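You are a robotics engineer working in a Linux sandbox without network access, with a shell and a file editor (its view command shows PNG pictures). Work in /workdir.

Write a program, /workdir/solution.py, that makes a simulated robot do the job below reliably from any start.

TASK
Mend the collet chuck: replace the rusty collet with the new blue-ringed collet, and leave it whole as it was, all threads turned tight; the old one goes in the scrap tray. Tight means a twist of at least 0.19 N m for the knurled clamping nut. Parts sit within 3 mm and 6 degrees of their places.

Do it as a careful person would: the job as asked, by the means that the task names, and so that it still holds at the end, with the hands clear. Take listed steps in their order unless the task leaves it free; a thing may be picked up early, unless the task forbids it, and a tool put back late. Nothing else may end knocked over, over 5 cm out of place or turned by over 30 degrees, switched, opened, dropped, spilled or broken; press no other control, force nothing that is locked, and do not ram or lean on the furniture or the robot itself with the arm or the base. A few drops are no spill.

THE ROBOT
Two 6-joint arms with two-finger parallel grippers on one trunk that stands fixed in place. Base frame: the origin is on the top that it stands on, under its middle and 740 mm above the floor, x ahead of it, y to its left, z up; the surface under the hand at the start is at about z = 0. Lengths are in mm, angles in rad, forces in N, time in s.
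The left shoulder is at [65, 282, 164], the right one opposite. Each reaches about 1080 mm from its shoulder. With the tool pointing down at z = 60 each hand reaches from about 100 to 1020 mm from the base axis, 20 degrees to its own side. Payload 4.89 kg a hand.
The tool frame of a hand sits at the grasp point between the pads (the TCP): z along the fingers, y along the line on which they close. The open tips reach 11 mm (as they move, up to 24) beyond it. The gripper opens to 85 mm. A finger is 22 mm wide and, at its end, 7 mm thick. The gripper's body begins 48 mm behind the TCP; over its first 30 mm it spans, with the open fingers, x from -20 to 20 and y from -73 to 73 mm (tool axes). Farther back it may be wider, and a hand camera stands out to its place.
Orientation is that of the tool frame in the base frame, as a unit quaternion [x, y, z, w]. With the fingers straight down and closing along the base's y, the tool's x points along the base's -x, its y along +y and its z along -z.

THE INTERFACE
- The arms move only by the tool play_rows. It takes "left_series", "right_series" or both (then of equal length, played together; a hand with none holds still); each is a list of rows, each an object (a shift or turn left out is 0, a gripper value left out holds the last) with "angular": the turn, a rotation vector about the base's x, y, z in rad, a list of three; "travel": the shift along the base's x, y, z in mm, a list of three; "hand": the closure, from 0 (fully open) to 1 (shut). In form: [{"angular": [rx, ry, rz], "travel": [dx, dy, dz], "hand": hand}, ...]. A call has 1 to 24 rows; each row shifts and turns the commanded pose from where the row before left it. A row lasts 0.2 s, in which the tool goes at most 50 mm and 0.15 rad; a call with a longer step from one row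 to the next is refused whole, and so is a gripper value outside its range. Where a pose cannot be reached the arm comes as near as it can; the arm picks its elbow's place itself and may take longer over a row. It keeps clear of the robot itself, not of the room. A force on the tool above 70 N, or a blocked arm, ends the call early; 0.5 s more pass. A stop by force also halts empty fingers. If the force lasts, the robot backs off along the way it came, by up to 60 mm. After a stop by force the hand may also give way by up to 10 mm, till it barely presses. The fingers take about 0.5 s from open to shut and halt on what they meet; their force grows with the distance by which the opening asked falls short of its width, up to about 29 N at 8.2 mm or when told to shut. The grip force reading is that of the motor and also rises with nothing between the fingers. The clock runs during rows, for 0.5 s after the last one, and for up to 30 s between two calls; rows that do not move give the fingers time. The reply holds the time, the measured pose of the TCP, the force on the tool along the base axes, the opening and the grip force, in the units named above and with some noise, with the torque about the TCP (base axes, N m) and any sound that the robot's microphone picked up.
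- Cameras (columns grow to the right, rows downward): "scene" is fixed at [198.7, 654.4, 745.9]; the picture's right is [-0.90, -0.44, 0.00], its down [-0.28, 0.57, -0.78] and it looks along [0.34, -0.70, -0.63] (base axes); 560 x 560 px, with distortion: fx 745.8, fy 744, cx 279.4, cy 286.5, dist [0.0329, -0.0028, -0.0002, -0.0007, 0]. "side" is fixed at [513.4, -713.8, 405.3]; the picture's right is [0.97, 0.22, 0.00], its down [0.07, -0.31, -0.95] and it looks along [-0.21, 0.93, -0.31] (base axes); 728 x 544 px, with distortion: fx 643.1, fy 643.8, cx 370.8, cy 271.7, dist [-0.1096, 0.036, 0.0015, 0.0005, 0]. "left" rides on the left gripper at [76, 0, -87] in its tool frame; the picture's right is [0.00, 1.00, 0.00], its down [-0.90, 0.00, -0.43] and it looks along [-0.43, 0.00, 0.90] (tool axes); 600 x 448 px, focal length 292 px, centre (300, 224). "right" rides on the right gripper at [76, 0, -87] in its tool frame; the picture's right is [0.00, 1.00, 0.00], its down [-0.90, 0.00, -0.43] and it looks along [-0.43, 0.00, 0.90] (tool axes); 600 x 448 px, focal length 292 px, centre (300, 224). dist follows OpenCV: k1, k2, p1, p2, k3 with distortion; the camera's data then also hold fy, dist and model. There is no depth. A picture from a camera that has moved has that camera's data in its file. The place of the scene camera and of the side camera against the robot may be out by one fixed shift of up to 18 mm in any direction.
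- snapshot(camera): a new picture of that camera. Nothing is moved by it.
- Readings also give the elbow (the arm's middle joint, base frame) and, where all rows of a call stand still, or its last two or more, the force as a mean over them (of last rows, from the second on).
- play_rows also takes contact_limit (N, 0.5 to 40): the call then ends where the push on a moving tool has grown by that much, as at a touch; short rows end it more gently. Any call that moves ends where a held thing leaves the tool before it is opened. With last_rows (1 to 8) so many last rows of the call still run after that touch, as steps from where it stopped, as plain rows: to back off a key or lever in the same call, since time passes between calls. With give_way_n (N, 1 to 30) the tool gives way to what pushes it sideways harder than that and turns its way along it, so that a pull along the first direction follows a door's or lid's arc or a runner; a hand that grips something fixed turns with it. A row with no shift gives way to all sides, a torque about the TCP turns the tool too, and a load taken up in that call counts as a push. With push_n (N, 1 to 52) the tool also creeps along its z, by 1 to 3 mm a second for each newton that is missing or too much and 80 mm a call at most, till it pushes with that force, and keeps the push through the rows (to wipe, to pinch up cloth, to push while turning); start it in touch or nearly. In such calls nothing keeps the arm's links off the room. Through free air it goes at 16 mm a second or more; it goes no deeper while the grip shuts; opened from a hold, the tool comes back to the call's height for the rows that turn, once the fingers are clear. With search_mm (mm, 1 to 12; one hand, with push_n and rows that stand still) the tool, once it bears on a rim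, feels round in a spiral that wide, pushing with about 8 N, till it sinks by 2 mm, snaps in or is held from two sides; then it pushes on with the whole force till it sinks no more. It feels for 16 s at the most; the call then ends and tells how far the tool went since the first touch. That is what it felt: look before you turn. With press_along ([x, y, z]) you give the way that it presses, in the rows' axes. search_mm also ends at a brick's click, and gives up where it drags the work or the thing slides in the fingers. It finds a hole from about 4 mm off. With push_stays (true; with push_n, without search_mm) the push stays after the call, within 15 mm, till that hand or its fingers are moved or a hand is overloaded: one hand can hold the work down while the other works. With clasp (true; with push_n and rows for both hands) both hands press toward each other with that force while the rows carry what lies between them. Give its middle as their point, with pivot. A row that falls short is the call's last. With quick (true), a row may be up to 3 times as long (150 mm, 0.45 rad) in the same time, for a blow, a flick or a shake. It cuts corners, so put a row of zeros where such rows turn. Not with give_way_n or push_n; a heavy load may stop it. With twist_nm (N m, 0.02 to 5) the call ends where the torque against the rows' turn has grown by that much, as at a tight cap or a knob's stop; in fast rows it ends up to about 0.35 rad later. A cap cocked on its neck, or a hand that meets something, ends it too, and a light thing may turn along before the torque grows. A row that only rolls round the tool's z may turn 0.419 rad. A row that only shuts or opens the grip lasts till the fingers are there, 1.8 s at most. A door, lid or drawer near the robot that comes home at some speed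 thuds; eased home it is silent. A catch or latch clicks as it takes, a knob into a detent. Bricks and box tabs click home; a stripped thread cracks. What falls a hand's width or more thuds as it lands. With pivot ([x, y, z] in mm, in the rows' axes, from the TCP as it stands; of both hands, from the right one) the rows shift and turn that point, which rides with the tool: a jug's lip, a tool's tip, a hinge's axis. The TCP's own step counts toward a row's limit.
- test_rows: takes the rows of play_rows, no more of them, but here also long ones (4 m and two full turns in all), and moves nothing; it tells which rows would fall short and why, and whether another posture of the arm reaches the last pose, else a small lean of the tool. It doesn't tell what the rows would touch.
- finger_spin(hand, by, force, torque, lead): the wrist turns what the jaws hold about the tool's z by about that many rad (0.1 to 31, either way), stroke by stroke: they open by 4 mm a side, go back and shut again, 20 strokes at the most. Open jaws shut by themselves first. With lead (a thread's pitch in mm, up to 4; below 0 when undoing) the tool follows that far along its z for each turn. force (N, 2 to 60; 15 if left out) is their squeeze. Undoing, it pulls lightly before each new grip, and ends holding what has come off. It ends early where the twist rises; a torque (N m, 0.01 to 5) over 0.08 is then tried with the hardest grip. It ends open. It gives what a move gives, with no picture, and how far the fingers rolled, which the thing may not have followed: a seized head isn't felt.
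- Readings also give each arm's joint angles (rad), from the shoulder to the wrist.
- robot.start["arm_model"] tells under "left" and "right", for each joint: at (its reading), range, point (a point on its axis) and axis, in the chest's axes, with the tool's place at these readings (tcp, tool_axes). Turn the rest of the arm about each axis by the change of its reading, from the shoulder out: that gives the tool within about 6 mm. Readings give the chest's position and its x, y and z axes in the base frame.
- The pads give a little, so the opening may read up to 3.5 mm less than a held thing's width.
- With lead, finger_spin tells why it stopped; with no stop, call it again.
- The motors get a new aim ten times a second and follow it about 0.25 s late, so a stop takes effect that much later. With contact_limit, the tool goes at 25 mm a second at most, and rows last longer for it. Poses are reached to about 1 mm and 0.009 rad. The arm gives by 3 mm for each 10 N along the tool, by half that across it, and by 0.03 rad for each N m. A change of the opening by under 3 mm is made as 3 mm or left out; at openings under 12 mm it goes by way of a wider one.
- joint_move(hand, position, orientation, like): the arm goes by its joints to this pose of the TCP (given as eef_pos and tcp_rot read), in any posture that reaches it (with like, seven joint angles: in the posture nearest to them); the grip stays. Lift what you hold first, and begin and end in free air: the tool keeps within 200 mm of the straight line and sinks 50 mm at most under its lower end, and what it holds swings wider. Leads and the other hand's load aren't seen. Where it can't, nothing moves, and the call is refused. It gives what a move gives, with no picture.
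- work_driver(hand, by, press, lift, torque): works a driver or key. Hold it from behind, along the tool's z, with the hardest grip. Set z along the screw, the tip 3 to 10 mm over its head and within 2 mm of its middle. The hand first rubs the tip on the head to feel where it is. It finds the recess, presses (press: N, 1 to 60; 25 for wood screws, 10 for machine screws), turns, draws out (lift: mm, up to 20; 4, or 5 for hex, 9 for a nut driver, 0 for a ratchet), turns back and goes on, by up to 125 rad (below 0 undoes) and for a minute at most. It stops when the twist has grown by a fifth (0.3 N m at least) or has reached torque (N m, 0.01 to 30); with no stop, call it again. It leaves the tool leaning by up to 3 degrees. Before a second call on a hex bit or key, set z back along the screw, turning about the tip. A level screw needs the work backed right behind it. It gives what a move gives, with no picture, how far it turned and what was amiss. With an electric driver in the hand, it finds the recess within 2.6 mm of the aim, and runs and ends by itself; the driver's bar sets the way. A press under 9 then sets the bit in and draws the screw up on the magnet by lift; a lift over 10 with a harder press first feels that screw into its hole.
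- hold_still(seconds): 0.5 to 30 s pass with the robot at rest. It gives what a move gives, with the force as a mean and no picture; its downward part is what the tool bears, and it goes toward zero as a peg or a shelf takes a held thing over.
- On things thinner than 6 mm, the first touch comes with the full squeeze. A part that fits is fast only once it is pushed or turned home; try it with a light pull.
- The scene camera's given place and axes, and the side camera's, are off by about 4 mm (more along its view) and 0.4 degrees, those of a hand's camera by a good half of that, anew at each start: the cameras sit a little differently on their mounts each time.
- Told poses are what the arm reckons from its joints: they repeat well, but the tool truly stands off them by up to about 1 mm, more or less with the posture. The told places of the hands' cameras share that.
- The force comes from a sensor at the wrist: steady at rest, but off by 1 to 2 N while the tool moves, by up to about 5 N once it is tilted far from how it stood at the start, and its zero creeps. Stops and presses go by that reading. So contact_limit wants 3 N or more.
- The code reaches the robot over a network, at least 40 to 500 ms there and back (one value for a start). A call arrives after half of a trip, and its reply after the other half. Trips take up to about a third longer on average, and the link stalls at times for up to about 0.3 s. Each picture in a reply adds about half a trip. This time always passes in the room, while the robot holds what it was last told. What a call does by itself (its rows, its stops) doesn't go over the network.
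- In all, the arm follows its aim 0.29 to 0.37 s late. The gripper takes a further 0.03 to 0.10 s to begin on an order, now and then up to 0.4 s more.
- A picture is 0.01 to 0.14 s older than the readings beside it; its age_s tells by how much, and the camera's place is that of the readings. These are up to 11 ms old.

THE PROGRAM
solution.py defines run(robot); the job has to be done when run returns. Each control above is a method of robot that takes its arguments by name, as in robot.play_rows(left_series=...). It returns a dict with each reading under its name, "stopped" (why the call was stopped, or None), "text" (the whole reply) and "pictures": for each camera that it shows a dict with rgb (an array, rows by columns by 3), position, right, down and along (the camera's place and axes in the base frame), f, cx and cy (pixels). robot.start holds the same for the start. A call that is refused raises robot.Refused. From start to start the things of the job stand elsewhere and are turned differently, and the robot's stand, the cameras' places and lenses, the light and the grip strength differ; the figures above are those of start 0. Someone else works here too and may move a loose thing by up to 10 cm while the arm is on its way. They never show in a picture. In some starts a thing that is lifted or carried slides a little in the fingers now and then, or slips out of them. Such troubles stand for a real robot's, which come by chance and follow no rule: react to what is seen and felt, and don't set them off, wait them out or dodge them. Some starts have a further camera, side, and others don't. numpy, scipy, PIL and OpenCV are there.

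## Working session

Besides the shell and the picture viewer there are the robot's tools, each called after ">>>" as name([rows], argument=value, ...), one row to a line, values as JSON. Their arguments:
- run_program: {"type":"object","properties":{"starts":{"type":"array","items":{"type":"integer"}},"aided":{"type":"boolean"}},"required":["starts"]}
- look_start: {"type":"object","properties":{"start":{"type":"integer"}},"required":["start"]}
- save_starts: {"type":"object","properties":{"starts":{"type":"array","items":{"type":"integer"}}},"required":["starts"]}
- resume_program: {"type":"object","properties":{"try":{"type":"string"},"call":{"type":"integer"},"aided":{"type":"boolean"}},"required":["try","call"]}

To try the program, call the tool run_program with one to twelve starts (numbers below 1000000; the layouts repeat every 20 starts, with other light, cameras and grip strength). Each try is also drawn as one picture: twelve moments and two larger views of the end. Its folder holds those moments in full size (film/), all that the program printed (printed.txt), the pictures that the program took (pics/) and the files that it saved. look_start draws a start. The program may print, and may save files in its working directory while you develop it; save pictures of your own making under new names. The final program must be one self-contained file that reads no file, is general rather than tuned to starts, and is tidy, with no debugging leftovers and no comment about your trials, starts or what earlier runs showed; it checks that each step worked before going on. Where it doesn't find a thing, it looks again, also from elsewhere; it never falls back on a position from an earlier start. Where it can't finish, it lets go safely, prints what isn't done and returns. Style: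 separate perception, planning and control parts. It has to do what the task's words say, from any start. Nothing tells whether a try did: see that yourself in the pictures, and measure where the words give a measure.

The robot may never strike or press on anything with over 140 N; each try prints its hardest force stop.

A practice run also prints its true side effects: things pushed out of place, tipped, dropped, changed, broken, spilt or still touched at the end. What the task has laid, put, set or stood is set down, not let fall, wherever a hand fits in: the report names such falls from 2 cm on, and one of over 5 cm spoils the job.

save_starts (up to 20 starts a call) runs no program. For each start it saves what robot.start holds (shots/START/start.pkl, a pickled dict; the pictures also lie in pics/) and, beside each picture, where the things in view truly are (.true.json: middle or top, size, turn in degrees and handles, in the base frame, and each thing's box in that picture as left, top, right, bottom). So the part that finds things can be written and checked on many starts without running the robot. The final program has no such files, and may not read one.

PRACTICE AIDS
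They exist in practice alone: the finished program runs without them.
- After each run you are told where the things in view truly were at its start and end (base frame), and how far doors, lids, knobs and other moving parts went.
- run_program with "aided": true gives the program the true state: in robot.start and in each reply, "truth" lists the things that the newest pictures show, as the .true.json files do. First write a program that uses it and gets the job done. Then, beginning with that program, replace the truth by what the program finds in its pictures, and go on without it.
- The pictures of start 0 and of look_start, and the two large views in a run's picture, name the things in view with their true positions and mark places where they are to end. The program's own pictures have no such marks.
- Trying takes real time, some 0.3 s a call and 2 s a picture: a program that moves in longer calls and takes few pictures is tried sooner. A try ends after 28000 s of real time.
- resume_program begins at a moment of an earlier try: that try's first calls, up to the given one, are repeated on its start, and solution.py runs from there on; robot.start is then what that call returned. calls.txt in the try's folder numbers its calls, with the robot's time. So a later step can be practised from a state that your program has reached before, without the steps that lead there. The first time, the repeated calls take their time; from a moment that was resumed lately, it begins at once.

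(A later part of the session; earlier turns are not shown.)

```bash
cd /workdir; cat src/see.py src/find.py
```

```text
# ======================================================================
# Perception
# ======================================================================

class View:
    """One picture of a hand camera. mount is the camera's shift and turn off its told place."""

    def __init__(self, picture, mount, in_the_way):
        self.rgb = np.ascontiguousarray(picture['rgb'], np.uint8)
        self.focal = picture['f']
        self.centre = np.array([picture['cx'], picture['cy']]) - 0.5
        self.told_eye = np.array(picture['position'], float)
        self.told_axes = np.array([picture[k] for k in ('right', 'down', 'along')], float)
        self.remount(mount)
        self.open = ~self.covered_by(in_the_way, 12)

    def remount(self, mount):
        self.eye = self.told_eye + mount[:3] @ self.told_axes
        self.axes = Rotation.from_rotvec(mount[3:]).as_matrix() @ self.told_axes

    def project(self, points):
        local = (points - self.eye) @ self.axes.T
        return local[..., :2] / np.maximum(local[..., 2:], 2.0) * self.focal + self.centre

    def sample(self, image, points):
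        """What an image of this view holds at points in the room; zero outside of it."""
        pixels = self.project(points).astype(np.float32)
        values = cv2.remap(np.asarray(image, np.float32), pixels.reshape(-1, *pixels.shape[-2:]),
                           None, cv2.INTER_LINEAR)
        return values.reshape(points.shape[:-1] + image.shape[2:])

    def covered_by(self, solids, margin):
        """The pixels that convex solids, each given by its corners, take up."""
        mask = np.zeros(self.rgb.shape[:2], np.uint8)
        for corners in solids:
            hull = cv2.convexHull(np.clip(self.project(corners), -9000, 9000).astype(np.int32))
            cv2.fillConvexPoly(mask, hull, 1)
            cv2.polylines(mask, [hull], True, 1, 2 * margin + 1)
        return mask > 0

    @cached_property
    def edges(self):
        """Edge strength against its surroundings, as a vector at twice the edge's angle."""
        image = cv2.GaussianBlur(self.rgb.astype(np.float32), (0, 0), 0.9)
        gy, gx = np.gradient(image, axis=(0, 1)) / (cv2.GaussianBlur(image, (0, 0), 5) + 25)
        xx, yy, xy = (gx * gx).sum(2), (gy * gy).sum(2), (gx * gy).sum(2)
        strength = np.sqrt(xx + yy) + 1e-6
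        scale = strength * (cv2.GaussianBlur(cv2.dilate(strength, np.ones((5, 5))), (0, 0), 2) + 0.03)
        return np.dstack([xx - yy, 2 * xy]) / scale[..., None]

    @cached_property
    def colours(self):
        """A mask for each colour name, judged against the bench top."""
        image = cv2.GaussianBlur(self.rgb.astype(np.float32), (0, 0), 0.8)
        hue, sat, val = cv2.split(cv2.cvtColor(image, cv2.COLOR_RGB2HSV))
        bluish = (abs(hue - 212) < 25) & (sat > 0.2) & self.open
        if bluish.sum() < 2000:
            bluish = self.open
        bench_hue, bench_sat, bench_val = (np.median(c[bluish]) for c in (hue, sat, val))
        warm = (hue + 180) % 360 - 180
        return {
            'bench': ((abs(hue - bench_hue) < 14) & (sat > 0.62 * bench_sat)
                      & (sat < bench_sat + 0.2) & (val > 0.36 * bench_val)),
            'blue': (abs(hue - bench_hue - 8) < 16) & (sat > bench_sat + 0.13) & (val > 0.25 * bench_val),
            'red': (abs(warm + 1) < 13) & (sat > 0.42) & (val > 30),
            'rust': (abs(warm - 21) < 12) & (sat > 0.33) & (val > 20),
            'brass': (abs(warm - 47) < 15) & (sat > 0.4) & (val > 0.3 * bench_val),
            'black': ((sat < 0.3) & (val < 0.8 * bench_val)) | (val < 0.4 * bench_val),
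            'steel': (sat < max(0.8 * bench_sat, 0.3)) & (val > 0.2 * bench_val),
        }


def spokes(place, eye, angles):
    """Unit vectors across a part's axis, at angles from the side that faces the eye."""
    side = unit(np.cross(place.axis, eye - place.at) + 1e-6)
    angles = np.asarray(angles)[:, None]
    return np.cos(angles) * np.cross(side, place.axis) + np.sin(angles) * side


def faces(part, place, eye, out):
    """For each face of a part: its two rims along the spokes, and where the eye sees it."""
    for (r0, z0), (r1, z1) in zip(part.profile, part.profile[1:]):
        first, second = (place.at + r * out + z * place.axis for r, z in ((r0, z0), (r1, z1)))
        normals = unit((z1 - z0) * out - (r1 - r0) * place.axis)
        yield first, second, (normals * unit(eye - first)).sum(1)


def solid(part, place):
    """Points whose hull is the part."""
    out = spokes(place, place.at + 1.0, ROUND[::3])
    return np.vstack([place.at + r * out + z * place.axis for r, z in part.profile])


def outline(part, place, eye):
    """Points on the edges of a part that the eye sees, with their directions."""
    out = spokes(place, eye, ROUND)
    around = np.cross(place.axis, out)
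    facing = [f for _, _, f in faces(part, place, eye, out)]
    points, directions = [], []
    for i, (r, z) in enumerate(part.profile):
        seen = np.max(facing[max(i - 1, 0):i + 1], axis=0) > 0.05
        points.append(place.at + r * out[seen] + z * place.axis)
        directions.append(around[seen])
    height = (eye - place.at) @ place.axis
    if part.lip and height > part.half:
        bore, top = part.profile[-1][0], place.at + part.half * place.axis
        deep = top + bore * out - part.lip * place.axis
        through = deep + (eye - deep) * part.lip / (height - part.half + part.lip)
        seen = np.linalg.norm(through - top, axis=1) < bore - 1
        points.append(deep[seen])
        directions.append(around[seen])
    distance = np.linalg.norm(np.cross(eye - place.at, place.axis)) + 1e-6
    for (r0, z0), (r1, z1) in zip(part.profile, part.profile[1:]):
        if z1 - z0 < 4:
            continue
        cosine = (r0 + (r1 - r0) * (height - z0) / (z1 - z0)) / distance
        if abs(cosine) < 0.9:
            count = int((z1 - z0) / 2 * distance / math.hypot(distance, height)) + 1
            for spoke in spokes(place, eye, [math.acos(cosine), -math.acos(cosine)]):
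                run = (r1 - r0) * spoke + (z1 - z0) * place.axis
                shares = (np.arange(count)[:, None] + 0.5) / count
                points.append(place.at + r0 * spoke + z0 * place.axis + shares * run)
                directions.append(np.tile(unit(run), (count, 1)))
    return np.vstack(points), np.vstack(directions)


def edge_fit(view, part, place, shifts=np.zeros((1, 3))):
    """How well the picture's edges follow the part's outline, for each shift of it."""
    points, directions = outline(part, place, view.eye)
    dx, dy = unit(view.project(points + 0.1 * directions) - view.project(points)).T
    wanted = np.stack([dy * dy - dx * dx, -2 * dx * dy], axis=1)
    return (view.sample(view.edges, points + shifts[:, None]) * wanted).sum(2).mean(1)


def colour_fit(view, part, place):
    """The share of the part's worst matching colour that the picture shows where it should."""
    hits = {}
    out = spokes(place, view.eye, ROUND)
    for colour, (first, second, facing) in zip(part.colours, faces(part, place, view.eye, out)):
        if colour and facing.max() > 0.15:
            weights = np.maximum(facing - 0.1, 0)
            shown = view.sample(view.colours[colour], (first + second) / 2)
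            hits[colour] = hits.get(colour, 0) + np.array([shown @ weights, weights.sum()])
    return min(shown / whole for shown, whole in hits.values()) if part.marking in hits else 0.0


def scan(view, part, place, span, step, plane=LEVEL):
    """The best of a part's places on a grid in a plane."""
    steps = np.arange(-span, span + step / 2, step)
    shifts = np.stack(np.meshgrid(steps, steps), -1).reshape(-1, 2) @ plane
    fits = edge_fit(view, part, place, shifts)
    return Place(place.at + shifts[fits.argmax()], place.axis, fits.max())


def refine(views, part, place, shifts=LEVEL, turns=()):
    """The nearest best place of a part that may shift along and turn about these directions."""
    shifts, turns = np.reshape(shifts, (-1, 3)), np.reshape(turns, (-1, 3))
    count = len(shifts) + len(turns)

    def placed(v):
        axis = Rotation.from_rotvec(0.05 * v[len(shifts):] @ turns).apply(place.axis)
        return Place(place.at + v[:len(shifts)] @ shifts + 0.7 * part.half * (place.axis - axis), axis)

    best = minimize(lambda v: -np.mean([edge_fit(view, part, placed(v)) for view in views]),
                    np.zeros(count), method='Nelder-Mead',
                    options={'initial_simplex': 0.6 * np.eye(count + 1, count, -1),
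                             'xatol': 0.03, 'fatol': 1e-3, 'maxfev': 70 * count})
    return placed(best.x)._replace(fit=-best.fun)


def hot_spots(view, mask, z, radius, count):
    """Points at height z round which a mask is dense, those that stand alone first."""
    grid = level_grid(z)
    seen = view.sample(mask & view.open, grid)
    inner = ndimage.gaussian_filter(seen, 0.55 * radius / CELL)
    alone = inner - 0.7 * ndimage.gaussian_filter(seen, 1.4 * radius / CELL)
    peaks = (alone == ndimage.maximum_filter(alone, int(1.5 * radius / CELL))) & (inner > 0.025)
    return list(grid[peaks][np.argsort(-alone[peaks])[:count]])


def level_grid(z):
    xs, ys = (np.arange(low, high, CELL) for low, high in BENCH)
    return np.stack(np.broadcast_arrays(xs[:, None], ys, float(z)), -1)


def convincing(view, part, place):
    """Whether edges and colours say that the part is there; clear edges need less of the colour."""
    needed = 0.2 if place.fit > part.fit + 0.12 else 0.45
    return place.fit > part.fit and colour_fit(view, part, place) > needed


def find_chuck(view):
    """The place of the nut that stands over a round flange, or None."""
    found = []
    for mask in (view.colours['black'], view.colours['brass'], ~view.colours['bench']):
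        for seed in hot_spots(view, mask, SEAT[NUT], NUT.radius, 5):
            nut = scan(view, NUT, Place(seed), 42, 1.2)
            flange = scan(view, FLANGE, Place(point(nut.at, SEAT[FLANGE])), 2, 0.5)
            if nut.fit > NUT.fit and flange.fit > 0.27:
                found.append(nut._replace(fit=nut.fit + flange.fit))
    return max(found, key=lambda p: p.fit, default=None)


def calibrate(views, chuck):
    """A camera's mount error and the chuck's axis, from views of the shut chuck from all round."""
    marks = []
    for view in views:
        nut = refine([view], NUT, scan(view, NUT, Place(point(chuck, SEAT[NUT])), 16, 0.5), np.eye(3))
        if not convincing(view, NUT, nut):
            continue
        below = Place(nut.at + (SEAT[FLANGE] - SEAT[NUT]) * UP)
        flange = refine([view], FLANGE, scan(view, FLANGE, below, 2.5, 0.5))
        marks.append((view, view.project(np.array([nut.at, flange.at])),
                      np.linalg.norm(nut.at - view.eye)))
    if len(marks) < 3:
        return None

    def misses(v):
        axis = np.array([point(v[6:8], SEAT[NUT]), point(v[6:8], SEAT[FLANGE] + v[8])])
        errors = [v[:3] / 3.0, v[3:6] / 0.005, v[8:]]
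        for view, pixels, distance in marks:
            view.remount(v[:6])
            errors.append(((view.project(axis) - pixels) / [[0.4], [0.8]]).ravel())
            errors.append([(np.linalg.norm(axis[0] - view.eye) - distance) / 1.2])
        return np.concatenate(errors)

    best = least_squares(misses, np.r_[np.zeros(6), chuck[:2], 0], loss='soft_l1', x_scale='jac')
    return (best.x[:6], best.x[6:8]) if np.sqrt(np.mean(best.fun ** 2)) < 2.5 else None


def find_on_chuck(view, part, chuck):
    """A part on the chuck's axis, with its height and lean, or None."""
    seat = Place(point(chuck, SEAT[part]))
    plane = np.array([UP, unit(np.cross(UP, view.eye - seat.at)) / 4])
    place = refine([view], part, scan(view, part, seat, 8, 0.5, plane), plane, LEVEL)
    return place if convincing(view, part, place) else None


def resting_places(part, xy):
    """The ways a part can lie on the bench when it isn't upright."""
    yield Place(point(xy, part.half), -UP)
    if part.half > 0.5 * part.radius:
        (r0, z0), (r1, z1) = part.profile[1:3]
        slope = math.atan2(r1 - r0, z1 - z0)
        height = r0 * math.cos(slope) - z0 * math.sin(slope)
        for heading in ROUND[::2]:
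            level = math.cos(slope) * np.array([math.cos(heading), math.sin(heading)])
            yield Place(point(xy, height), point(level, math.sin(slope)))


def shapes_like(view, part, fallen=False):
    """Places on the bench whose edges fit a part, whatever their colour; upright unless fallen."""
    seeds = hot_spots(view, view.colours[part.marking], part.half, part.radius, 5)
    seeds += hot_spots(view, ~view.colours['bench'], part.half, part.radius, 6)
    found = []
    for seed in seeds:
        guesses = [Place(seed)] + (list(resting_places(part, seed)) if fallen else [])
        places = [scan(view, part, guess, part.radius + 4, 1.0) for guess in guesses]
        for place in sorted(places, key=lambda p: -p.fit)[:4]:
            if place.fit > 0.65 * part.fit:
                lying = abs(place.axis[2]) < 0.5
                found.append(refine([view], part, place, turns=[UP] if lying else ()))
    return [p for p in found if p.fit > part.fit and on_bench(view, part, p)]


def find_loose(view, part):
    """A part on the bench, standing or fallen over, or None."""
    best = None
    for fallen in (False, True):
        if best is None or best.fit < part.fit + 0.14:
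            found = [p for p in shapes_like(view, part, fallen) if convincing(view, part, p)]
            best = max(found, key=lambda p: p.fit + 0.03 * p.axis[2], default=None)
    return best


def on_bench(view, part, place):
    """Whether bench top shows round a part, as it doesn't round a printed picture of it."""
    body = [solid(part, place)]
    border = view.covered_by(body, 12) & ~view.covered_by(body, 4) & view.open
    return border.any() and view.colours['bench'][border].mean() > 0.3


def bare_bench(view):
    """The pixels that show bench top: its colour in wide stretches, unlike printed patches."""
    colour = cv2.medianBlur((view.colours['bench'] & view.open).astype(np.uint8), 5)
    labels, _ = ndimage.label(ndimage.binary_opening(colour, iterations=2))
    sizes = np.bincount(labels.ravel())
    sizes[0] = 0
    return (sizes > sizes.max() / 3)[labels]


def find_held(view, part, expected, across):
    """A part between the fingers: it may have slid, and swung about their closing line."""
    ray = unit(expected.at + part.half * expected.axis - view.eye)
    shifts = np.array([side * across + slide * np.cross(ray, across)
                       for side in np.arange(-1.5, 1.6, 0.5) for slide in np.arange(-10, 10.1, 0.5)])
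    places = []
    for depth, swing in itertools.product(np.arange(-6, 13, 2), np.linspace(-0.4, 0.4, 9)):
        guess = Place(expected.at + depth * ray, Rotation.from_rotvec(swing * across).apply(expected.axis))
        fits = edge_fit(view, part, guess, shifts)
        places.append(Place(guess.at + shifts[fits.argmax()], guess.axis, fits.max()))
    freedom = [2 * ray, across / 2, np.cross(ray, across) / 2]
    best = max((refine([view], part, place, freedom, [across])
                for place in sorted(places, key=lambda p: -p.fit)[:4]), key=lambda p: p.fit)
    return best if convincing(view, part, best) else None


def find_tray(view):
    """The middle of the red tray, with the share of it that is seen as its fit, or None."""
    red = cv2.morphologyEx((view.colours['red'] & view.open).astype(np.uint8),
                           cv2.MORPH_OPEN, np.ones((3, 3)))
    shapes = cv2.findContours(red, cv2.RETR_EXTERNAL, cv2.CHAIN_APPROX_SIMPLE)[0]
    if not shapes:
        return None
    filled = cv2.fillConvexPoly(np.zeros_like(red), cv2.convexHull(max(shapes, key=cv2.contourArea)), 1)
    votes = np.where(filled, 1.0, -1.0) * view.open
    floor, rim = (view.sample(votes, level_grid(z)) for z in (2, TRAY_SIZE[2]))
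    under = np.where(np.minimum(floor, rim) < 0, np.minimum(floor, rim), np.maximum(floor, rim))
    x, y = np.mgrid[-32:33, -32:33] * CELL
    found = []
    for turn in np.arange(0, math.pi, 0.07):
        inside = np.minimum(TRAY_SIZE[0] / 2 - abs(x * math.cos(turn) + y * math.sin(turn)),
                            TRAY_SIZE[1] / 2 - abs(y * math.cos(turn) - x * math.sin(turn)))
        shape = np.clip(inside / CELL + 0.5, 0, 1)
        fits = cv2.filter2D(under, -1, shape / shape.sum(), borderType=cv2.BORDER_CONSTANT)
        found.append(Place(level_grid(TRAY_FLOOR).reshape(-1, 3)[fits.argmax()], UP, fits.max()))
    best = max(found, key=lambda p: p.fit)
    return best if best.fit > 0.15 else None


def find_in_tray(view, part, tray):
    """A part that stands or lies in the tray, or None."""
    for guess in [Place(point(tray.at, part.half)), *resting_places(part, tray.at)]:
        guess = guess._replace(at=guess.at + TRAY_FLOOR * UP)
        place = refine([view], part, scan(view, part, guess, 48, 1.0))
        if convincing(view, part, place):
            return place
    return None


def is_bare(view, spot, radius):
    """Whether nothing is seen to stand on the bench round a spot."""
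    x, y = np.mgrid[-radius:radius:CELL, -radius:radius:CELL]
    disc = spot + np.stack([x, y, 0 * x], -1)[np.hypot(x, y) < radius]
    return view.sample(view.open & ~bare_bench(view), disc).mean() < 0.06
```

```bash
cd /workdir; ls runs | tail -12; ls runs/016_start16; cat runs/016_start16/printed.txt; grep -n -i "ring\|slip\|left the" runs/016_start16/log.txt | cut -c1-220 | head -60; cat dev/lib0.py
```

```text
015_start6
015_start7
015_start8
015_start9
016_start14
016_start15
016_start16
016_start17
016_start18
016_start19
016_start4
016_start9
calls.txt
film
film.png
log.txt
pics
printed.txt
solution.py
views.pkl
Done: find the chuck, the scrap tray and the new collet.
Done: take off the nut.
Done: take off the thrust ring.
The rusty collet: it slipped out of the fingers.
Done: put the rusty collet in the tray.
Done: put in the new collet.
The thrust ring: it slipped out of the fingers.
The thrust ring: it slipped out of the fingers.
Stopped: the thrust ring is not to be seen. Not done: put on the thrust ring; put on the nut and tighten it.
88:      find_on_chuck thrust ring [319.0, -99.9, 94.5] tilt 0.03 fit 0.65 d [-0.3, -0.3, 0.2] col 1.00 (0.1s)
92:      find_on_chuck thrust ring [319.3, -99.6, 94.4] tilt 0.01 fit 0.71 d [0.1, 0.1, 0.1] col 1.00 (0.1s)
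98:      find_held thrust ring [153.7, -117.5, 85.8] tilt 0.00 fit 0.71 d [-0.6, 0.3, 0.3] col 1.00 (0.4s)
105:      find_loose thrust ring [153.9, -118.6, 4.7] tilt 0.00 fit 0.73  col 1.00 (0.2s)
106:PRINT Done: take off the thrust ring.
117:111 l run/fetch/move 346.4 [318.6, -99.8, 165.7] -0.79 0.0 F [-0.2, -0.5, -1.8] Tz -0.04 w 0.0  stopped in row 7 (left hand): the held thing left the tool; the commanded p
118:PRINT The rusty collet: it slipped out of the fingers.
174:      find_loose thrust ring [153.8, -118.7, 4.7] tilt 0.00 fit 0.74  col 1.00 (0.2s)
178:      find_loose thrust ring [154.0, -118.7, 4.7] tilt 0.00 fit 0.73  col 1.00 (0.2s)
180:164 l run/fetch/move 442.5 [153.8, -118.1, 116.9] -1.17 0.0 F [0.5, 0.3, -1.2] Tz -0.02 w 0.0  stopped in row 10 (left hand): the held thing left the tool; the commanded 
181:PRINT The thrust ring: it slipped out of the fingers.
185:      find_loose thrust ring [156.8, -118.0, 4.7] tilt 0.00 fit 0.76  col 1.00 (0.3s)
188:      find_loose thrust ring [157.0, -118.1, 4.7] tilt 0.00 fit 0.74  col 1.00 (0.3s)
192:      find_loose thrust ring [157.2, -118.4, 4.7] tilt 0.00 fit 0.74  col 1.00 (0.2s)
195:177 l go/travel/move 464.8 [317.8, -99.2, 167.9] -0.79 0.01 F [0.3, 0.2, -0.8] Tz -0.02 w 0.0  stopped in row 9 (left hand): the held thing left the tool; the commanded p
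196:PRINT The thrust ring: it slipped out of the fingers.
199:      find_on_chuck thrust ring None  (0.1s)
200:      find_loose thrust ring None  (0.7s)
203:      find_on_chuck thrust ring None  (0.1s)
204:      find_loose thrust ring None  (0.6s)
210:      find_on_chuck thrust ring None  (0.1s)
211:      find_loose thrust ring None  (0.8s)
217:      find_on_chuck thrust ring None  (0.1s)
218:      find_loose thrust ring None  (0.8s)
221:      find_on_chuck thrust ring None  (0.1s)
222:      find_loose thrust ring None  (0.8s)
230:      find_loose thrust ring None  (0.7s)
236:      find_loose thrust ring None  (0.5s)
243:      find_loose thrust ring None  (0.7s)
246:      find_loose thrust ring None  (0.7s)
260:      find_loose thrust ring None  (0.7s)
265:      find_loose thrust ring None  (0.7s)
282:      find_loose thrust ring None  (0.5s)
285:      find_loose thrust ring None  (0.5s)
288:PRINT Stopped: the thrust ring is not to be seen. Not done: put on the thrust ring; put on the nut and tighten it.
import numpy as np, pickle
from scipy.spatial.transform import Rotation as Rot
import builtins
def print(*a):
    with open('log.txt','a') as f: builtins.print(*a,file=f)
DOWN=Rot.from_quat([0,1,0,0])
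def ori(yaw=0,pitch=0):
    return Rot.from_euler('z',yaw)*Rot.from_euler('y',pitch)*DOWN
class A:
    def __init__(s,robot,side):
        s.r=robot; s.side=side; s.last=robot.start
    @property
    def p(s): return np.array(s.last[s.side+'_eef_pos'])
    @property
    def R(s): return Rot.from_quat(s.last[s.side+'_tcp_rot'])
    def show(s,tag,full=False):
        l=s.last; k=s.side
        print(tag,'t',l['t'],l[k+'_eef_pos'],np.round((s.R*DOWN.inv()).as_euler('ZYX'),3),'F',l[k+'_contact_force'],'T',l[k+'_torque'],'w',l[k+'_gripper_width'],l[k+'_gripper_force'],'j6',l[k+'_joint angles'][-1],(l['stopped'] or '')[:90])
        ex=[x for x in l['text'].split('\n') if not x.startswith(('left_','right_','chest','t:','left joints','stopped','right joints'))]
        if ex: print('    TEXT',ex)
        if full: print(l['text'],list(l.keys()),list(l.get('pictures',{})))
    def rows(s,rows,**kw):
        s.last=s.r.play_rows(**{s.side+'_series':rows},**kw); return s.last
    def go(s,p,R=None,hand=None,step=45,tag='go',still=0,**kw):
        d=np.array(p,float)-s.p
        w=np.zeros(3) if R is None else (R*s.R.inv()).as_rotvec()
        n=max(1,int(np.ceil(max(np.linalg.norm(d)/step,np.linalg.norm(w)/0.14))))
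        rows=[dict(travel=(d/n).tolist(),angular=(w/n).tolist()) for i in range(n)]+[{} for _ in range(still)]
        if hand is not None: rows[0]['hand']=hand
        for i in range(0,len(rows),24):
            s.rows(rows[i:i+24],**kw)
            if s.last['stopped']: break
        s.show(tag+str(np.round(p,1)))
    def grip(s,h):
        s.rows([dict(hand=h)]); s.show('grip')
    def snap(s,cam=None):
        r=s.r.snapshot(camera=cam or s.side); return r
def truth(r,name):
    for t in r.get('truth',[]):
        if name in t['name'] and 'centre' in t: return t
def tr(r):
    print('   TRUE',[(t['name'].split()[1][:5],t['centre'],t['yaw'],t['tilt']) for t in r.get('truth',[]) if any(k in t['name'] for k in('blue','brass','nut','rusty'))])
```

```bash
cd /workdir; for d in runs/01[356]_*; do s=$(grep -h "find_held" $d/log.txt | sed -E 's/.*find_held ([a-z]+) .*tilt ([0-9.]+) fit ([0-9.]+) d (\[[^]]*\]).*/\1\4t\2/' | tr -d ' ' | tr '\n' ' '); echo "${d#runs/} $(grep -c 'PRINT.*slipped' $d/log.txt) $s"; done | cut -c1-230
```

```text
013_start0 0 nut[-0.4,-0.9,-4.1]t0.00 thrust[-0.2,-0.7,0.1]t0.01 rusty[0.5,-1.2,-1.5]t0.02 new[-0.2,-1.0,0.5]t0.01 thrust[-0.6,-0.7,0.1]t0.02 nut[-1.1,-0.4,0.5]t0.01 
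013_start13 0 nut[-0.9,-0.0,0.1]t0.01 thrust[-0.5,-0.6,0.9]t0.01 rusty[0.1,-1.0,-1.3]t0.01 new[-0.1,-0.0,-0.1]t0.01 new[-0.3,0.8,0.9]t0.01 
013_start2 1 nut[0.2,-0.8,-1.5]t0.00 thrust[-0.2,-0.8,0.2]t0.01 rusty[0.4,-0.9,-3.8]t0.01 new[-0.6,-0.3,0.2]t0.00 thrust[-0.3,-0.2,0.3]t0.01 nut[-0.7,0.2,1.0]t0.01 
013_start4 0 
015_start1 0 nut[-1.2,0.9,-0.6]t0.01 thrust[-0.4,0.8,0.4]t0.01 rusty[0.4,-0.0,-0.7]t0.02 
015_start10 0 nut[0.3,-0.3,-1.1]t0.01 thrust[0.3,-0.4,0.5]t0.01 rusty[0.3,-1.0,-0.9]t0.01 
015_start11 0 nut[-1.0,0.1,-1.6]t0.02 thrust[-0.7,-0.1,0.5]t0.00 rusty[-0.2,-0.8,-1.0]t0.01 
015_start12 0 nut[-0.3,-0.7,-3.4]t0.01 thrust[-0.7,-0.1,0.4]t0.01 rusty[-0.3,-0.4,-0.6]t0.00 
015_start13 0 nut[-0.5,0.0,-4.2]t0.03 thrust[-0.5,-0.3,0.9]t0.00 rusty[0.1,-0.9,-1.5]t0.01 
015_start3 0 nut[0.5,0.5,0.1]t0.02 thrust[-0.4,0.5,0.3]t0.01 rusty[0.6,0.8,-0.4]t0.01 
015_start4 0 nut[-0.7,1.2,-0.7]t0.01 thrust[-0.7,0.3,1.0]t0.01 rusty[-0.3,-0.6,-1.4]t0.01 
015_start5 0 nut[1.2,0.1,-2.4]t0.03 thrust[0.5,1.2,-0.0]t0.00 rusty[0.9,0.5,-0.5]t0.01 
015_start6 0 nut[0.2,0.3,-1.1]t0.02 thrust[0.3,0.3,-1.5]t0.02 rusty[0.3,-0.3,-1.3]t0.02 rusty[0.2,0.1,0.8]t0.01 
015_start7 0 nut[-0.5,1.0,-1.0]t0.02 thrust[0.0,0.4,-0.1]t0.01 rusty[0.3,-0.3,-1.4]t0.01 
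015_start8 0 nut[-1.2,0.4,-2.3]t0.01 thrust[-0.8,-0.4,0.5]t0.01 rusty[-0.7,-1.1,-0.8]t0.01 
015_start9 0 nut[-0.8,1.6,-2.0]t0.01 thrust[0.5,0.4,-0.7]t0.02 rusty[0.5,-0.5,-1.1]t0.01 rusty[0.1,0.5,0.0]t0.01 rusty[-0.6,-0.1,0.2]t0.01 rusty[0.0,0.2,0.2]t0.01 rusty[-0.1,0.1,-0.4]t0.00 rusty[-0.1,0.2,0.1]t0.01 rusty[-0.2,0.4,0
016_start14 0 nut[-0.3,-0.5,-0.3]t0.01 thrust[-0.6,-0.6,0.5]t0.02 rusty[-0.2,-0.3,-1.1]t0.01 new[0.0,-0.6,-0.7]t0.00 thrust[-0.4,-0.2,0.1]t0.01 nut[-0.4,-0.0,0.1]t0.01 
016_start15 1 nut[-1.0,0.5,-0.2]t0.01 rusty[-0.6,-0.3,-1.1]t0.01 new[-0.0,-0.7,0.5]t0.01 thrust[-0.4,-0.3,0.3]t0.00 nut[-0.4,0.1,1.2]t0.00 
016_start16 3 nut[-1.0,0.8,-1.6]t0.01 thrust[-0.6,0.3,0.3]t0.00 rusty[-0.4,0.1,-4.5]t0.01 new[-0.2,-0.5,0.3]t0.00 
016_start17 0 nut[0.9,-0.6,-0.4]t0.02 thrust[0.3,-0.5,-0.3]t0.00 rusty[-0.2,0.1,-0.1]t0.02 new[0.1,-0.3,-0.4]t0.01 thrust[-0.2,-0.3,0.3]t0.00 nut[-0.2,-0.2,0.5]t0.00 
016_start18 0 nut[-0.2,0.2,-2.6]t0.01 thrust[-0.3,0.2,-0.2]t0.01 rusty[-1.9,-2.2,1.9]t0.12 rusty[-0.0,0.5,-0.5]t0.00 rusty[-0.2,0.2,0.3]t0.00 new[0.3,0.0,-0.6]t0.00 thrust[0.0,0.1,-0.5]t0.01 nut[-0.4,-0.5,-0.1]t0.01 
016_start19 0 nut[0.4,-0.4,-1.2]t0.02 thrust[0.3,0.2,-0.7]t0.02 rusty[1.0,0.5,-1.3]t0.01 new[0.7,0.2,-0.3]t0.00 thrust[-0.0,0.0,-0.3]t0.01 nut[-0.5,-0.6,0.3]t0.01 
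016_start4 0 nut[-1.1,0.2,-0.0]t0.01 thrust[-0.9,0.3,0.6]t0.01 rusty[-0.5,-0.8,-0.7]t0.01 new[-0.5,0.0,-0.2]t0.00 new[-0.1,0.1,0.0]t0.00 thrust[0.1,-0.3,0.8]t0.01 nut[-0.3,-1.0,1.6]t0.01 
016_start9 0 nut[-0.1,1.4,-2.0]t0.01 thrust[0.8,-0.0,0.2]t0.02 rusty[-0.2,0.0,-0.3]t0.01 new[0.4,0.3,0.5]t0.02 thrust[0.3,0.3,0.4]t0.01 nut[0.4,0.4,0.0]t0.01 
```

```bash
cd /workdir; sed -n 62,175p runs/016_start17/log.txt | cut -c1-170
```

```text
66 r go/travel/move 132.9 [270.9, -100.2, 151.2] 0.39 -0.0 F [0.0, 0.4, 0.0] Tz 0.0 w 85.2  
67   LOOK right
      find_on_chuck nut [270.2, -100.2, 84.6] tilt 0.02 fit 0.61 d [-0.0, -0.2, -0.4] col 1.00 (0.1s)
68 r reach_for/close_in/move 135.0 [270.2, -100.5, 131.3] 0.39 0.01 F [0.3, 0.1, 0.7] Tz 0.02 w 85.2  
69 r reach_for/close_in/feel_to 137.5 [270.4, -100.3, 95.1] 0.39 0.01 F [0.1, 0.4, 0.6] Tz -0.01 w 85.2  
70   LOOK right
      find_on_chuck nut [270.2, -99.9, 84.5] tilt 0.01 fit 0.59 d [0.0, 0.1, -0.5] col 1.00 (0.1s)
71 r fetch/unscrew/spin 211.9 [269.1, -100.1, 99.6] -3.09 0.01 F [-0.2, -0.1, 0.1] Tz -0.01 w 72.5 -15.376 
72 r fetch/unscrew/spin 271.4 [269.5, -99.7, 106.4] 2.38 0.0 F [-0.2, 0.3, -2.2] Tz -0.02 w 58.0 -11.764 it has come off its thread and is still held
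73 r fetch/unscrew/grip 272.5 [269.6, -99.7, 106.3] 2.38 0.0 F [-0.2, 0.3, -2.4] Tz -0.02 w 58.0  
74 r run/fetch/unscrew 274.4 [269.2, -99.7, 115.2] 2.38 0.0 F [-0.8, -0.1, -2.5] Tz -0.02 w 58.0  
75 r run/fetch/move 276.7 [269.8, -99.7, 167.5] 2.38 -0.0 F [-0.7, 0.2, -2.9] Tz -0.02 w 58.0  
77 r go/travel/move 280.3 [99.9, -118.4, 168.0] 2.39 0.01 F [-0.8, 0.2, -2.4] Tz -0.01 w 58.0  
78 r go/travel/move 282.1 [100.3, -117.9, 109.6] 2.38 0.02 F [-0.8, 0.2, -2.0] Tz 0.02 w 58.0  
79   LOOK right
      find_held nut [101.3, -118.6, 98.7] tilt 0.02 fit 0.60 d [0.9, -0.6, -0.4] col 1.00 (0.5s)
      is_bare  True  (0.0s)
80 r set_aside/stand_on/move 284.5 [98.5, -117.2, 109.8] 2.38 -0.0 F [-0.3, 0.0, -2.1] Tz 0.0 w 58.0  
81 r set_aside/stand_on/feel_to 289.5 [98.7, -117.0, 30.7] 2.38 0.0 F [-0.2, 0.2, -1.8] Tz -0.01 w 58.0  stopped in row 21 (right hand): the force on the tool changed by 
82 r stand_on/let_go/grip 291.2 [98.7, -116.9, 30.7] 2.38 0.0 F [0.0, 0.0, 1.1] Tz -0.01 w 85.2  
83 r let_go/back_off/move 293.5 [98.7, -117.5, 85.8] 2.38 -0.0 F [-0.8, 0.4, 0.4] Tz -0.02 w 85.2  
84   LOOK right
      find_loose nut [99.0, -117.2, 19.0] tilt 0.00 fit 0.62  col 1.00 (0.4s)
PRINT Done: take off the nut.
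86 r go/travel/move 297.1 [98.9, -117.3, 168.1] 2.38 -0.0 F [-0.6, 0.2, 0.4] Tz -0.02 w 68.5  
87 r go/travel/move 301.8 [270.3, -100.0, 167.6] 0.79 0.0 F [-0.5, 0.0, 0.4] Tz -0.02 w 68.5  
88   LOOK right
      find_on_chuck thrust ring [270.2, -100.0, 93.2] tilt 0.00 fit 0.67 d [-0.0, 0.0, -1.1] col 1.00 (0.1s)
89 r reach_for/close_in/move 303.9 [269.8, -99.9, 148.8] 0.78 -0.0 F [-0.9, 0.2, 0.9] Tz -0.01 w 68.5  
90 r reach_for/close_in/feel_to 306.4 [270.3, -99.4, 112.8] 0.78 -0.0 F [-0.7, 0.1, 0.4] Tz 0.0 w 68.5  
91   LOOK right
      find_on_chuck thrust ring [270.3, -100.0, 93.7] tilt 0.02 fit 0.72 d [0.1, -0.0, -0.6] col 1.00 (0.1s)
92 r run/fetch/grip 308.9 [270.0, -99.6, 113.1] 0.78 -0.0 F [-1.2, -0.5, 3.7] Tz -0.01 w 39.5  
93 r run/fetch/move 311.2 [269.7, -99.7, 167.5] 0.78 0.0 F [-0.6, 0.4, -0.3] Tz -0.02 w 39.5  
95 r go/travel/move 314.7 [172.6, 44.4, 167.7] 1.18 0.0 F [-0.7, -0.1, 0.1] Tz -0.02 w 39.5  
96 r go/travel/move 316.7 [172.5, 44.6, 104.4] 1.18 0.02 F [-0.6, 0.3, -0.3] Tz 0.0 w 39.5  
97   LOOK right
      find_held thrust ring [172.6, 43.4, 85.1] tilt 0.00 fit 0.70 d [0.3, -0.5, -0.3] col 1.00 (0.4s)
      is_bare  True  (0.0s)
98 r set_aside/stand_on/move 319.1 [172.0, 45.3, 104.2] 1.18 0.02 F [-0.5, 0.9, -0.5] Tz 0.01 w 39.5  
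99 r set_aside/stand_on/feel_to 324.2 [171.5, 45.2, 23.9] 1.18 0.01 F [-0.6, 0.2, 0.4] Tz 0.0 w 39.5  stopped in row 22 (right hand): the force on the tool changed by as 
100 r stand_on/let_go/grip 325.5 [171.5, 45.2, 23.9] 1.18 0.01 F [-0.5, 0.1, 0.1] Tz 0.0 w 68.0  
101 r let_go/back_off/move 327.8 [171.3, 45.1, 79.0] 1.18 0.01 F [-0.7, 0.8, 0.1] Tz -0.01 w 68.0  
102   LOOK right
      find_loose thrust ring [171.3, 44.5, 4.7] tilt 0.00 fit 0.69  col 1.00 (0.2s)
PRINT Done: take off the thrust ring.
104 r travel/travel/move 333.6 [171.5, 45.2, 339.8] 1.18 0.01 F [-0.2, 0.3, -0.3] Tz -0.02 w 68.0  
105 r travel/travel/move 338.7 [304.7, -330.1, 339.8] -0.19 -0.0 F [-0.3, 1.0, 0.3] Tz 0.0 w 68.0  
107 l go/travel/move 344.0 [269.5, -100.0, 340.0] -0.79 -0.0 F [0.8, -0.3, -1.1] Tz -0.01 w 60.5  
108 l go/travel/move 347.1 [270.8, -100.4, 158.6] -0.78 -0.0 F [0.4, 0.3, -0.8] Tz 0.01 w 60.5  
109   LOOK left
      find_on_chuck rusty collet [270.1, -101.0, 67.6] tilt 0.01 fit 0.48 d [-0.1, 0.1, -1.4] col 0.99 (0.1s)
110 l reach_for/close_in/move 349.2 [269.4, -100.5, 137.3] -0.78 -0.0 F [0.8, -0.3, -0.5] Tz 0.0 w 60.5  
111 l reach_for/close_in/feel_to 351.7 [270.7, -102.1, 102.8] -0.78 -0.0 F [1.0, 0.1, -0.8] Tz 0.0 w 60.5  
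112   LOOK left
      find_on_chuck rusty collet [270.5, -101.2, 68.6] tilt 0.03 fit 0.50 d [0.4, -0.2, -0.4] col 0.97 (0.1s)
113 l run/fetch/grip 354.2 [270.9, -101.8, 103.1] -0.78 -0.0 F [2.5, -2.3, 1.3] Tz 0.0 w 32.0  
114 l run/fetch/move 356.7 [270.6, -101.4, 167.0] -0.78 0.0 F [1.0, -0.3, -2.9] Tz -0.03 w 32.0  
116 r travel/travel/move 361.6 [274.1, -273.3, 640.0] 0.05 0.01 F [-1.0, 0.2, 0.0] Tz -0.03 w 68.0  
118 l go/travel/move 366.2 [292.6, -410.7, 167.9] -1.18 0.02 F [-0.1, 0.0, -2.7] Tz -0.01 w 32.0  
119 l go/travel/move 368.0 [292.4, -410.4, 120.6] -1.18 0.02 F [0.3, -0.9, -2.4] Tz -0.01 w 32.0  
120   LOOK left
      find_held rusty collet [291.7, -408.7, 86.3] tilt 0.02 fit 0.59 d [-0.2, 0.1, -0.1] col 0.94 (0.5s)
      find_tray  [292.0, -409.0, 4.0] tilt 0.00 fit 0.61  (0.2s)
121 l scrap/stand_on/move 370.6 [292.5, -408.8, 120.8] -1.18 0.0 F [0.4, -0.6, -2.8] Tz -0.02 w 32.0  
122 l scrap/stand_on/feel_to 375.0 [292.6, -410.1, 60.1] -1.18 0.0 F [0.7, 0.2, -2.0] Tz 0.0 w 32.0  stopped in row 18 (left hand): the force on the tool changed by as mu
123 l stand_on/let_go/grip 376.3 [292.5, -410.1, 59.9] -1.18 0.0 F [0.6, -0.1, -0.4] Tz 0.0 w 60.5  
124 l let_go/back_off/move 378.6 [292.6, -410.5, 114.7] -1.18 0.01 F [0.5, -0.6, -1.0] Tz -0.03 w 60.5  
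125   LOOK left
      find_tray  [292.0, -409.0, 4.0] tilt 0.00 fit 0.96  (0.2s)
      find_in_tray rusty collet [291.6, -408.8, 26.0] tilt 0.00 fit 0.62  col 1.00 (0.2s)
PRINT Done: put the rusty collet in the tray.
127 l go/travel/move 381.7 [292.6, -410.7, 168.2] -1.18 0.0 F [1.7, -0.3, -1.1] Tz -0.01 w 60.5  
128 l go/travel/move 385.0 [232.0, -217.8, 168.1] -1.18 0.0 F [0.6, 0.0, -0.5] Tz -0.01 w 60.5  
129 l go/travel/move 386.7 [231.6, -217.2, 111.2] -1.18 -0.0 F [0.6, -0.3, -0.3] Tz -0.01 w 60.5  
130   LOOK left
      find_loose new collet [231.5, -218.3, 22.0] tilt 0.00 fit 0.59  col 0.98 (0.2s)
131 l reach_for/close_in/move 389.0 [231.1, -218.5, 92.6] -1.18 -0.0 F [0.5, -0.1, -1.0] Tz 0.0 w 60.5  
132 l reach_for/close_in/feel_to 391.5 [231.4, -218.8, 56.6] -1.18 -0.0 F [0.6, -1.2, -1.0] Tz 0.0 w 60.5  
133   LOOK left
      find_loose new collet [231.8, -218.6, 22.0] tilt 0.00 fit 0.61  col 0.99 (0.2s)
134 l run/fetch/grip 393.5 [231.5, -219.0, 57.0] -1.18 0.0 F [0.5, -0.9, -0.7] Tz 0.0 w 32.8  
135 l run/fetch/move 397.0 [230.9, -218.2, 167.4] -1.18 0.0 F [1.6, -0.4, -3.2] Tz -0.01 w 32.8  
137 l go/travel/move 400.1 [270.6, -101.4, 168.4] -1.18 -0.01 F [0.6, -0.4, -2.8] Tz -0.02 w 32.8  
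138 l go/travel/move 401.6 [270.1, -100.4, 145.6] -1.18 0.0 F [0.2, 0.3, -2.2] Tz -0.01 w 32.8  
139   LOOK left
      find_held new collet [270.0, -100.6, 110.6] tilt 0.01 fit 0.57 d [0.1, -0.3, -0.4] col 0.98 (0.5s)
140 l fit/stand_on/move 404.2 [269.8, -101.8, 145.0] -1.17 0.0 F [0.3, 0.4, -2.0] Tz 0.0 w 32.8  
141 l fit/stand_on/feel_to 408.0 [269.9, -101.0, 104.3] -1.17 0.0 F [1.1, -1.0, -2.7] Tz 0.01 w 32.8  stopped in row 15 (left hand): the force on the tool changed by as m
142 l stand_on/let_go/grip 409.4 [269.9, -101.1, 104.0] -1.17 0.0 F [1.0, -1.1, -1.4] Tz 0.0 w 60.0  
143 l let_go/back_off/move 411.7 [269.9, -101.0, 159.3] -1.17 0.0 F [0.6, -0.2, -1.3] Tz -0.01 w 60.0  
144   LOOK left
      find_on_chuck new collet [269.8, -101.0, 67.5] tilt 0.01 fit 0.57 d [-0.3, 0.1, -1.5] col 0.56 (0.1s)
PRINT Done: put in the new collet.
146 l go/travel/move 414.4 [269.9, -101.1, 167.4] -1.17 -0.0 F [0.7, 0.0, -1.0] Tz -0.03 w 68.0  
147 l go/travel/move 417.3 [170.8, 45.2, 168.8] -1.18 0.0 F [0.5, -0.4, -1.1] Tz -0.01 w 68.0  
148 l go/travel/move 419.4 [171.6, 44.2, 78.3] -1.18 -0.0 F [0.2, -0.4, -0.6] Tz 0.01 w 68.0  
149   LOOK left
      find_loose thrust ring [171.1, 43.6, 4.7] tilt 0.00 fit 0.71  col 1.00 (0.3s)
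150 l reach_for/close_in/move 421.6 [170.6, 43.5, 60.1] -1.18 0.0 F [0.9, -0.3, -0.9] Tz -0.01 w 68.0  
151 l reach_for/close_in/feel_to 424.1 [171.8, 43.6, 24.1] -1.18 0.0 F [0.7, -0.2, -0.7] Tz -0.01 w 68.0  
152   LOOK left
      find_loose thrust ring [171.4, 43.6, 4.7] tilt 0.00 fit 0.72  col 1.00 (0.2s)
153 l run/fetch/grip 426.7 [171.7, 43.6, 24.2] -1.18 0.0 F [0.8, 0.2, -0.6] Tz -0.01 w 40.8  
154 l run/fetch/move 430.8 [171.3, 43.8, 167.5] -1.18 0.0 F [0.4, -0.1, -1.5] Tz -0.02 w 40.8  
156 l go/travel/move 434.2 [271.2, -101.3, 168.3] -1.18 -0.0 F [0.0, 0.1, -1.8] Tz -0.01 w 40.8  
157 l go/travel/move 435.9 [269.9, -101.6, 127.8] -1.18 -0.0 F [0.5, 0.2, -0.5] Tz 0.0 w 40.8  
158   LOOK left
      find_held thrust ring [269.7, -101.7, 108.7] tilt 0.00 fit 0.65 d [-0.2, -0.3, 0.3] col 1.00 (0.5s)
159 l fit/stand_on/move 438.5 [269.9, -101.6, 127.8] -1.18 0.0 F [0.6, 0.0, -0.5] Tz 0.0 w 40.8  
160 l fit/stand_on/feel_to 441.2 [270.4, -100.6, 113.4] -1.18 -0.0 F [0.4, 0.1, -0.8] Tz 0.0 w 40.8  stopped in row 9 (left hand): the force on the tool changed by as muc
161 l stand_on/let_go/grip 442.5 [270.4, -100.6, 113.3] -1.18 -0.0 F [0.5, 0.5, -1.1] Tz -0.01 w 68.0  
162 l let_go/back_off/move 444.8 [270.6, -100.4, 168.3] -1.18 0.0 F [1.1, -0.4, -1.2] Tz -0.02 w 68.0  
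163   LOOK left
```

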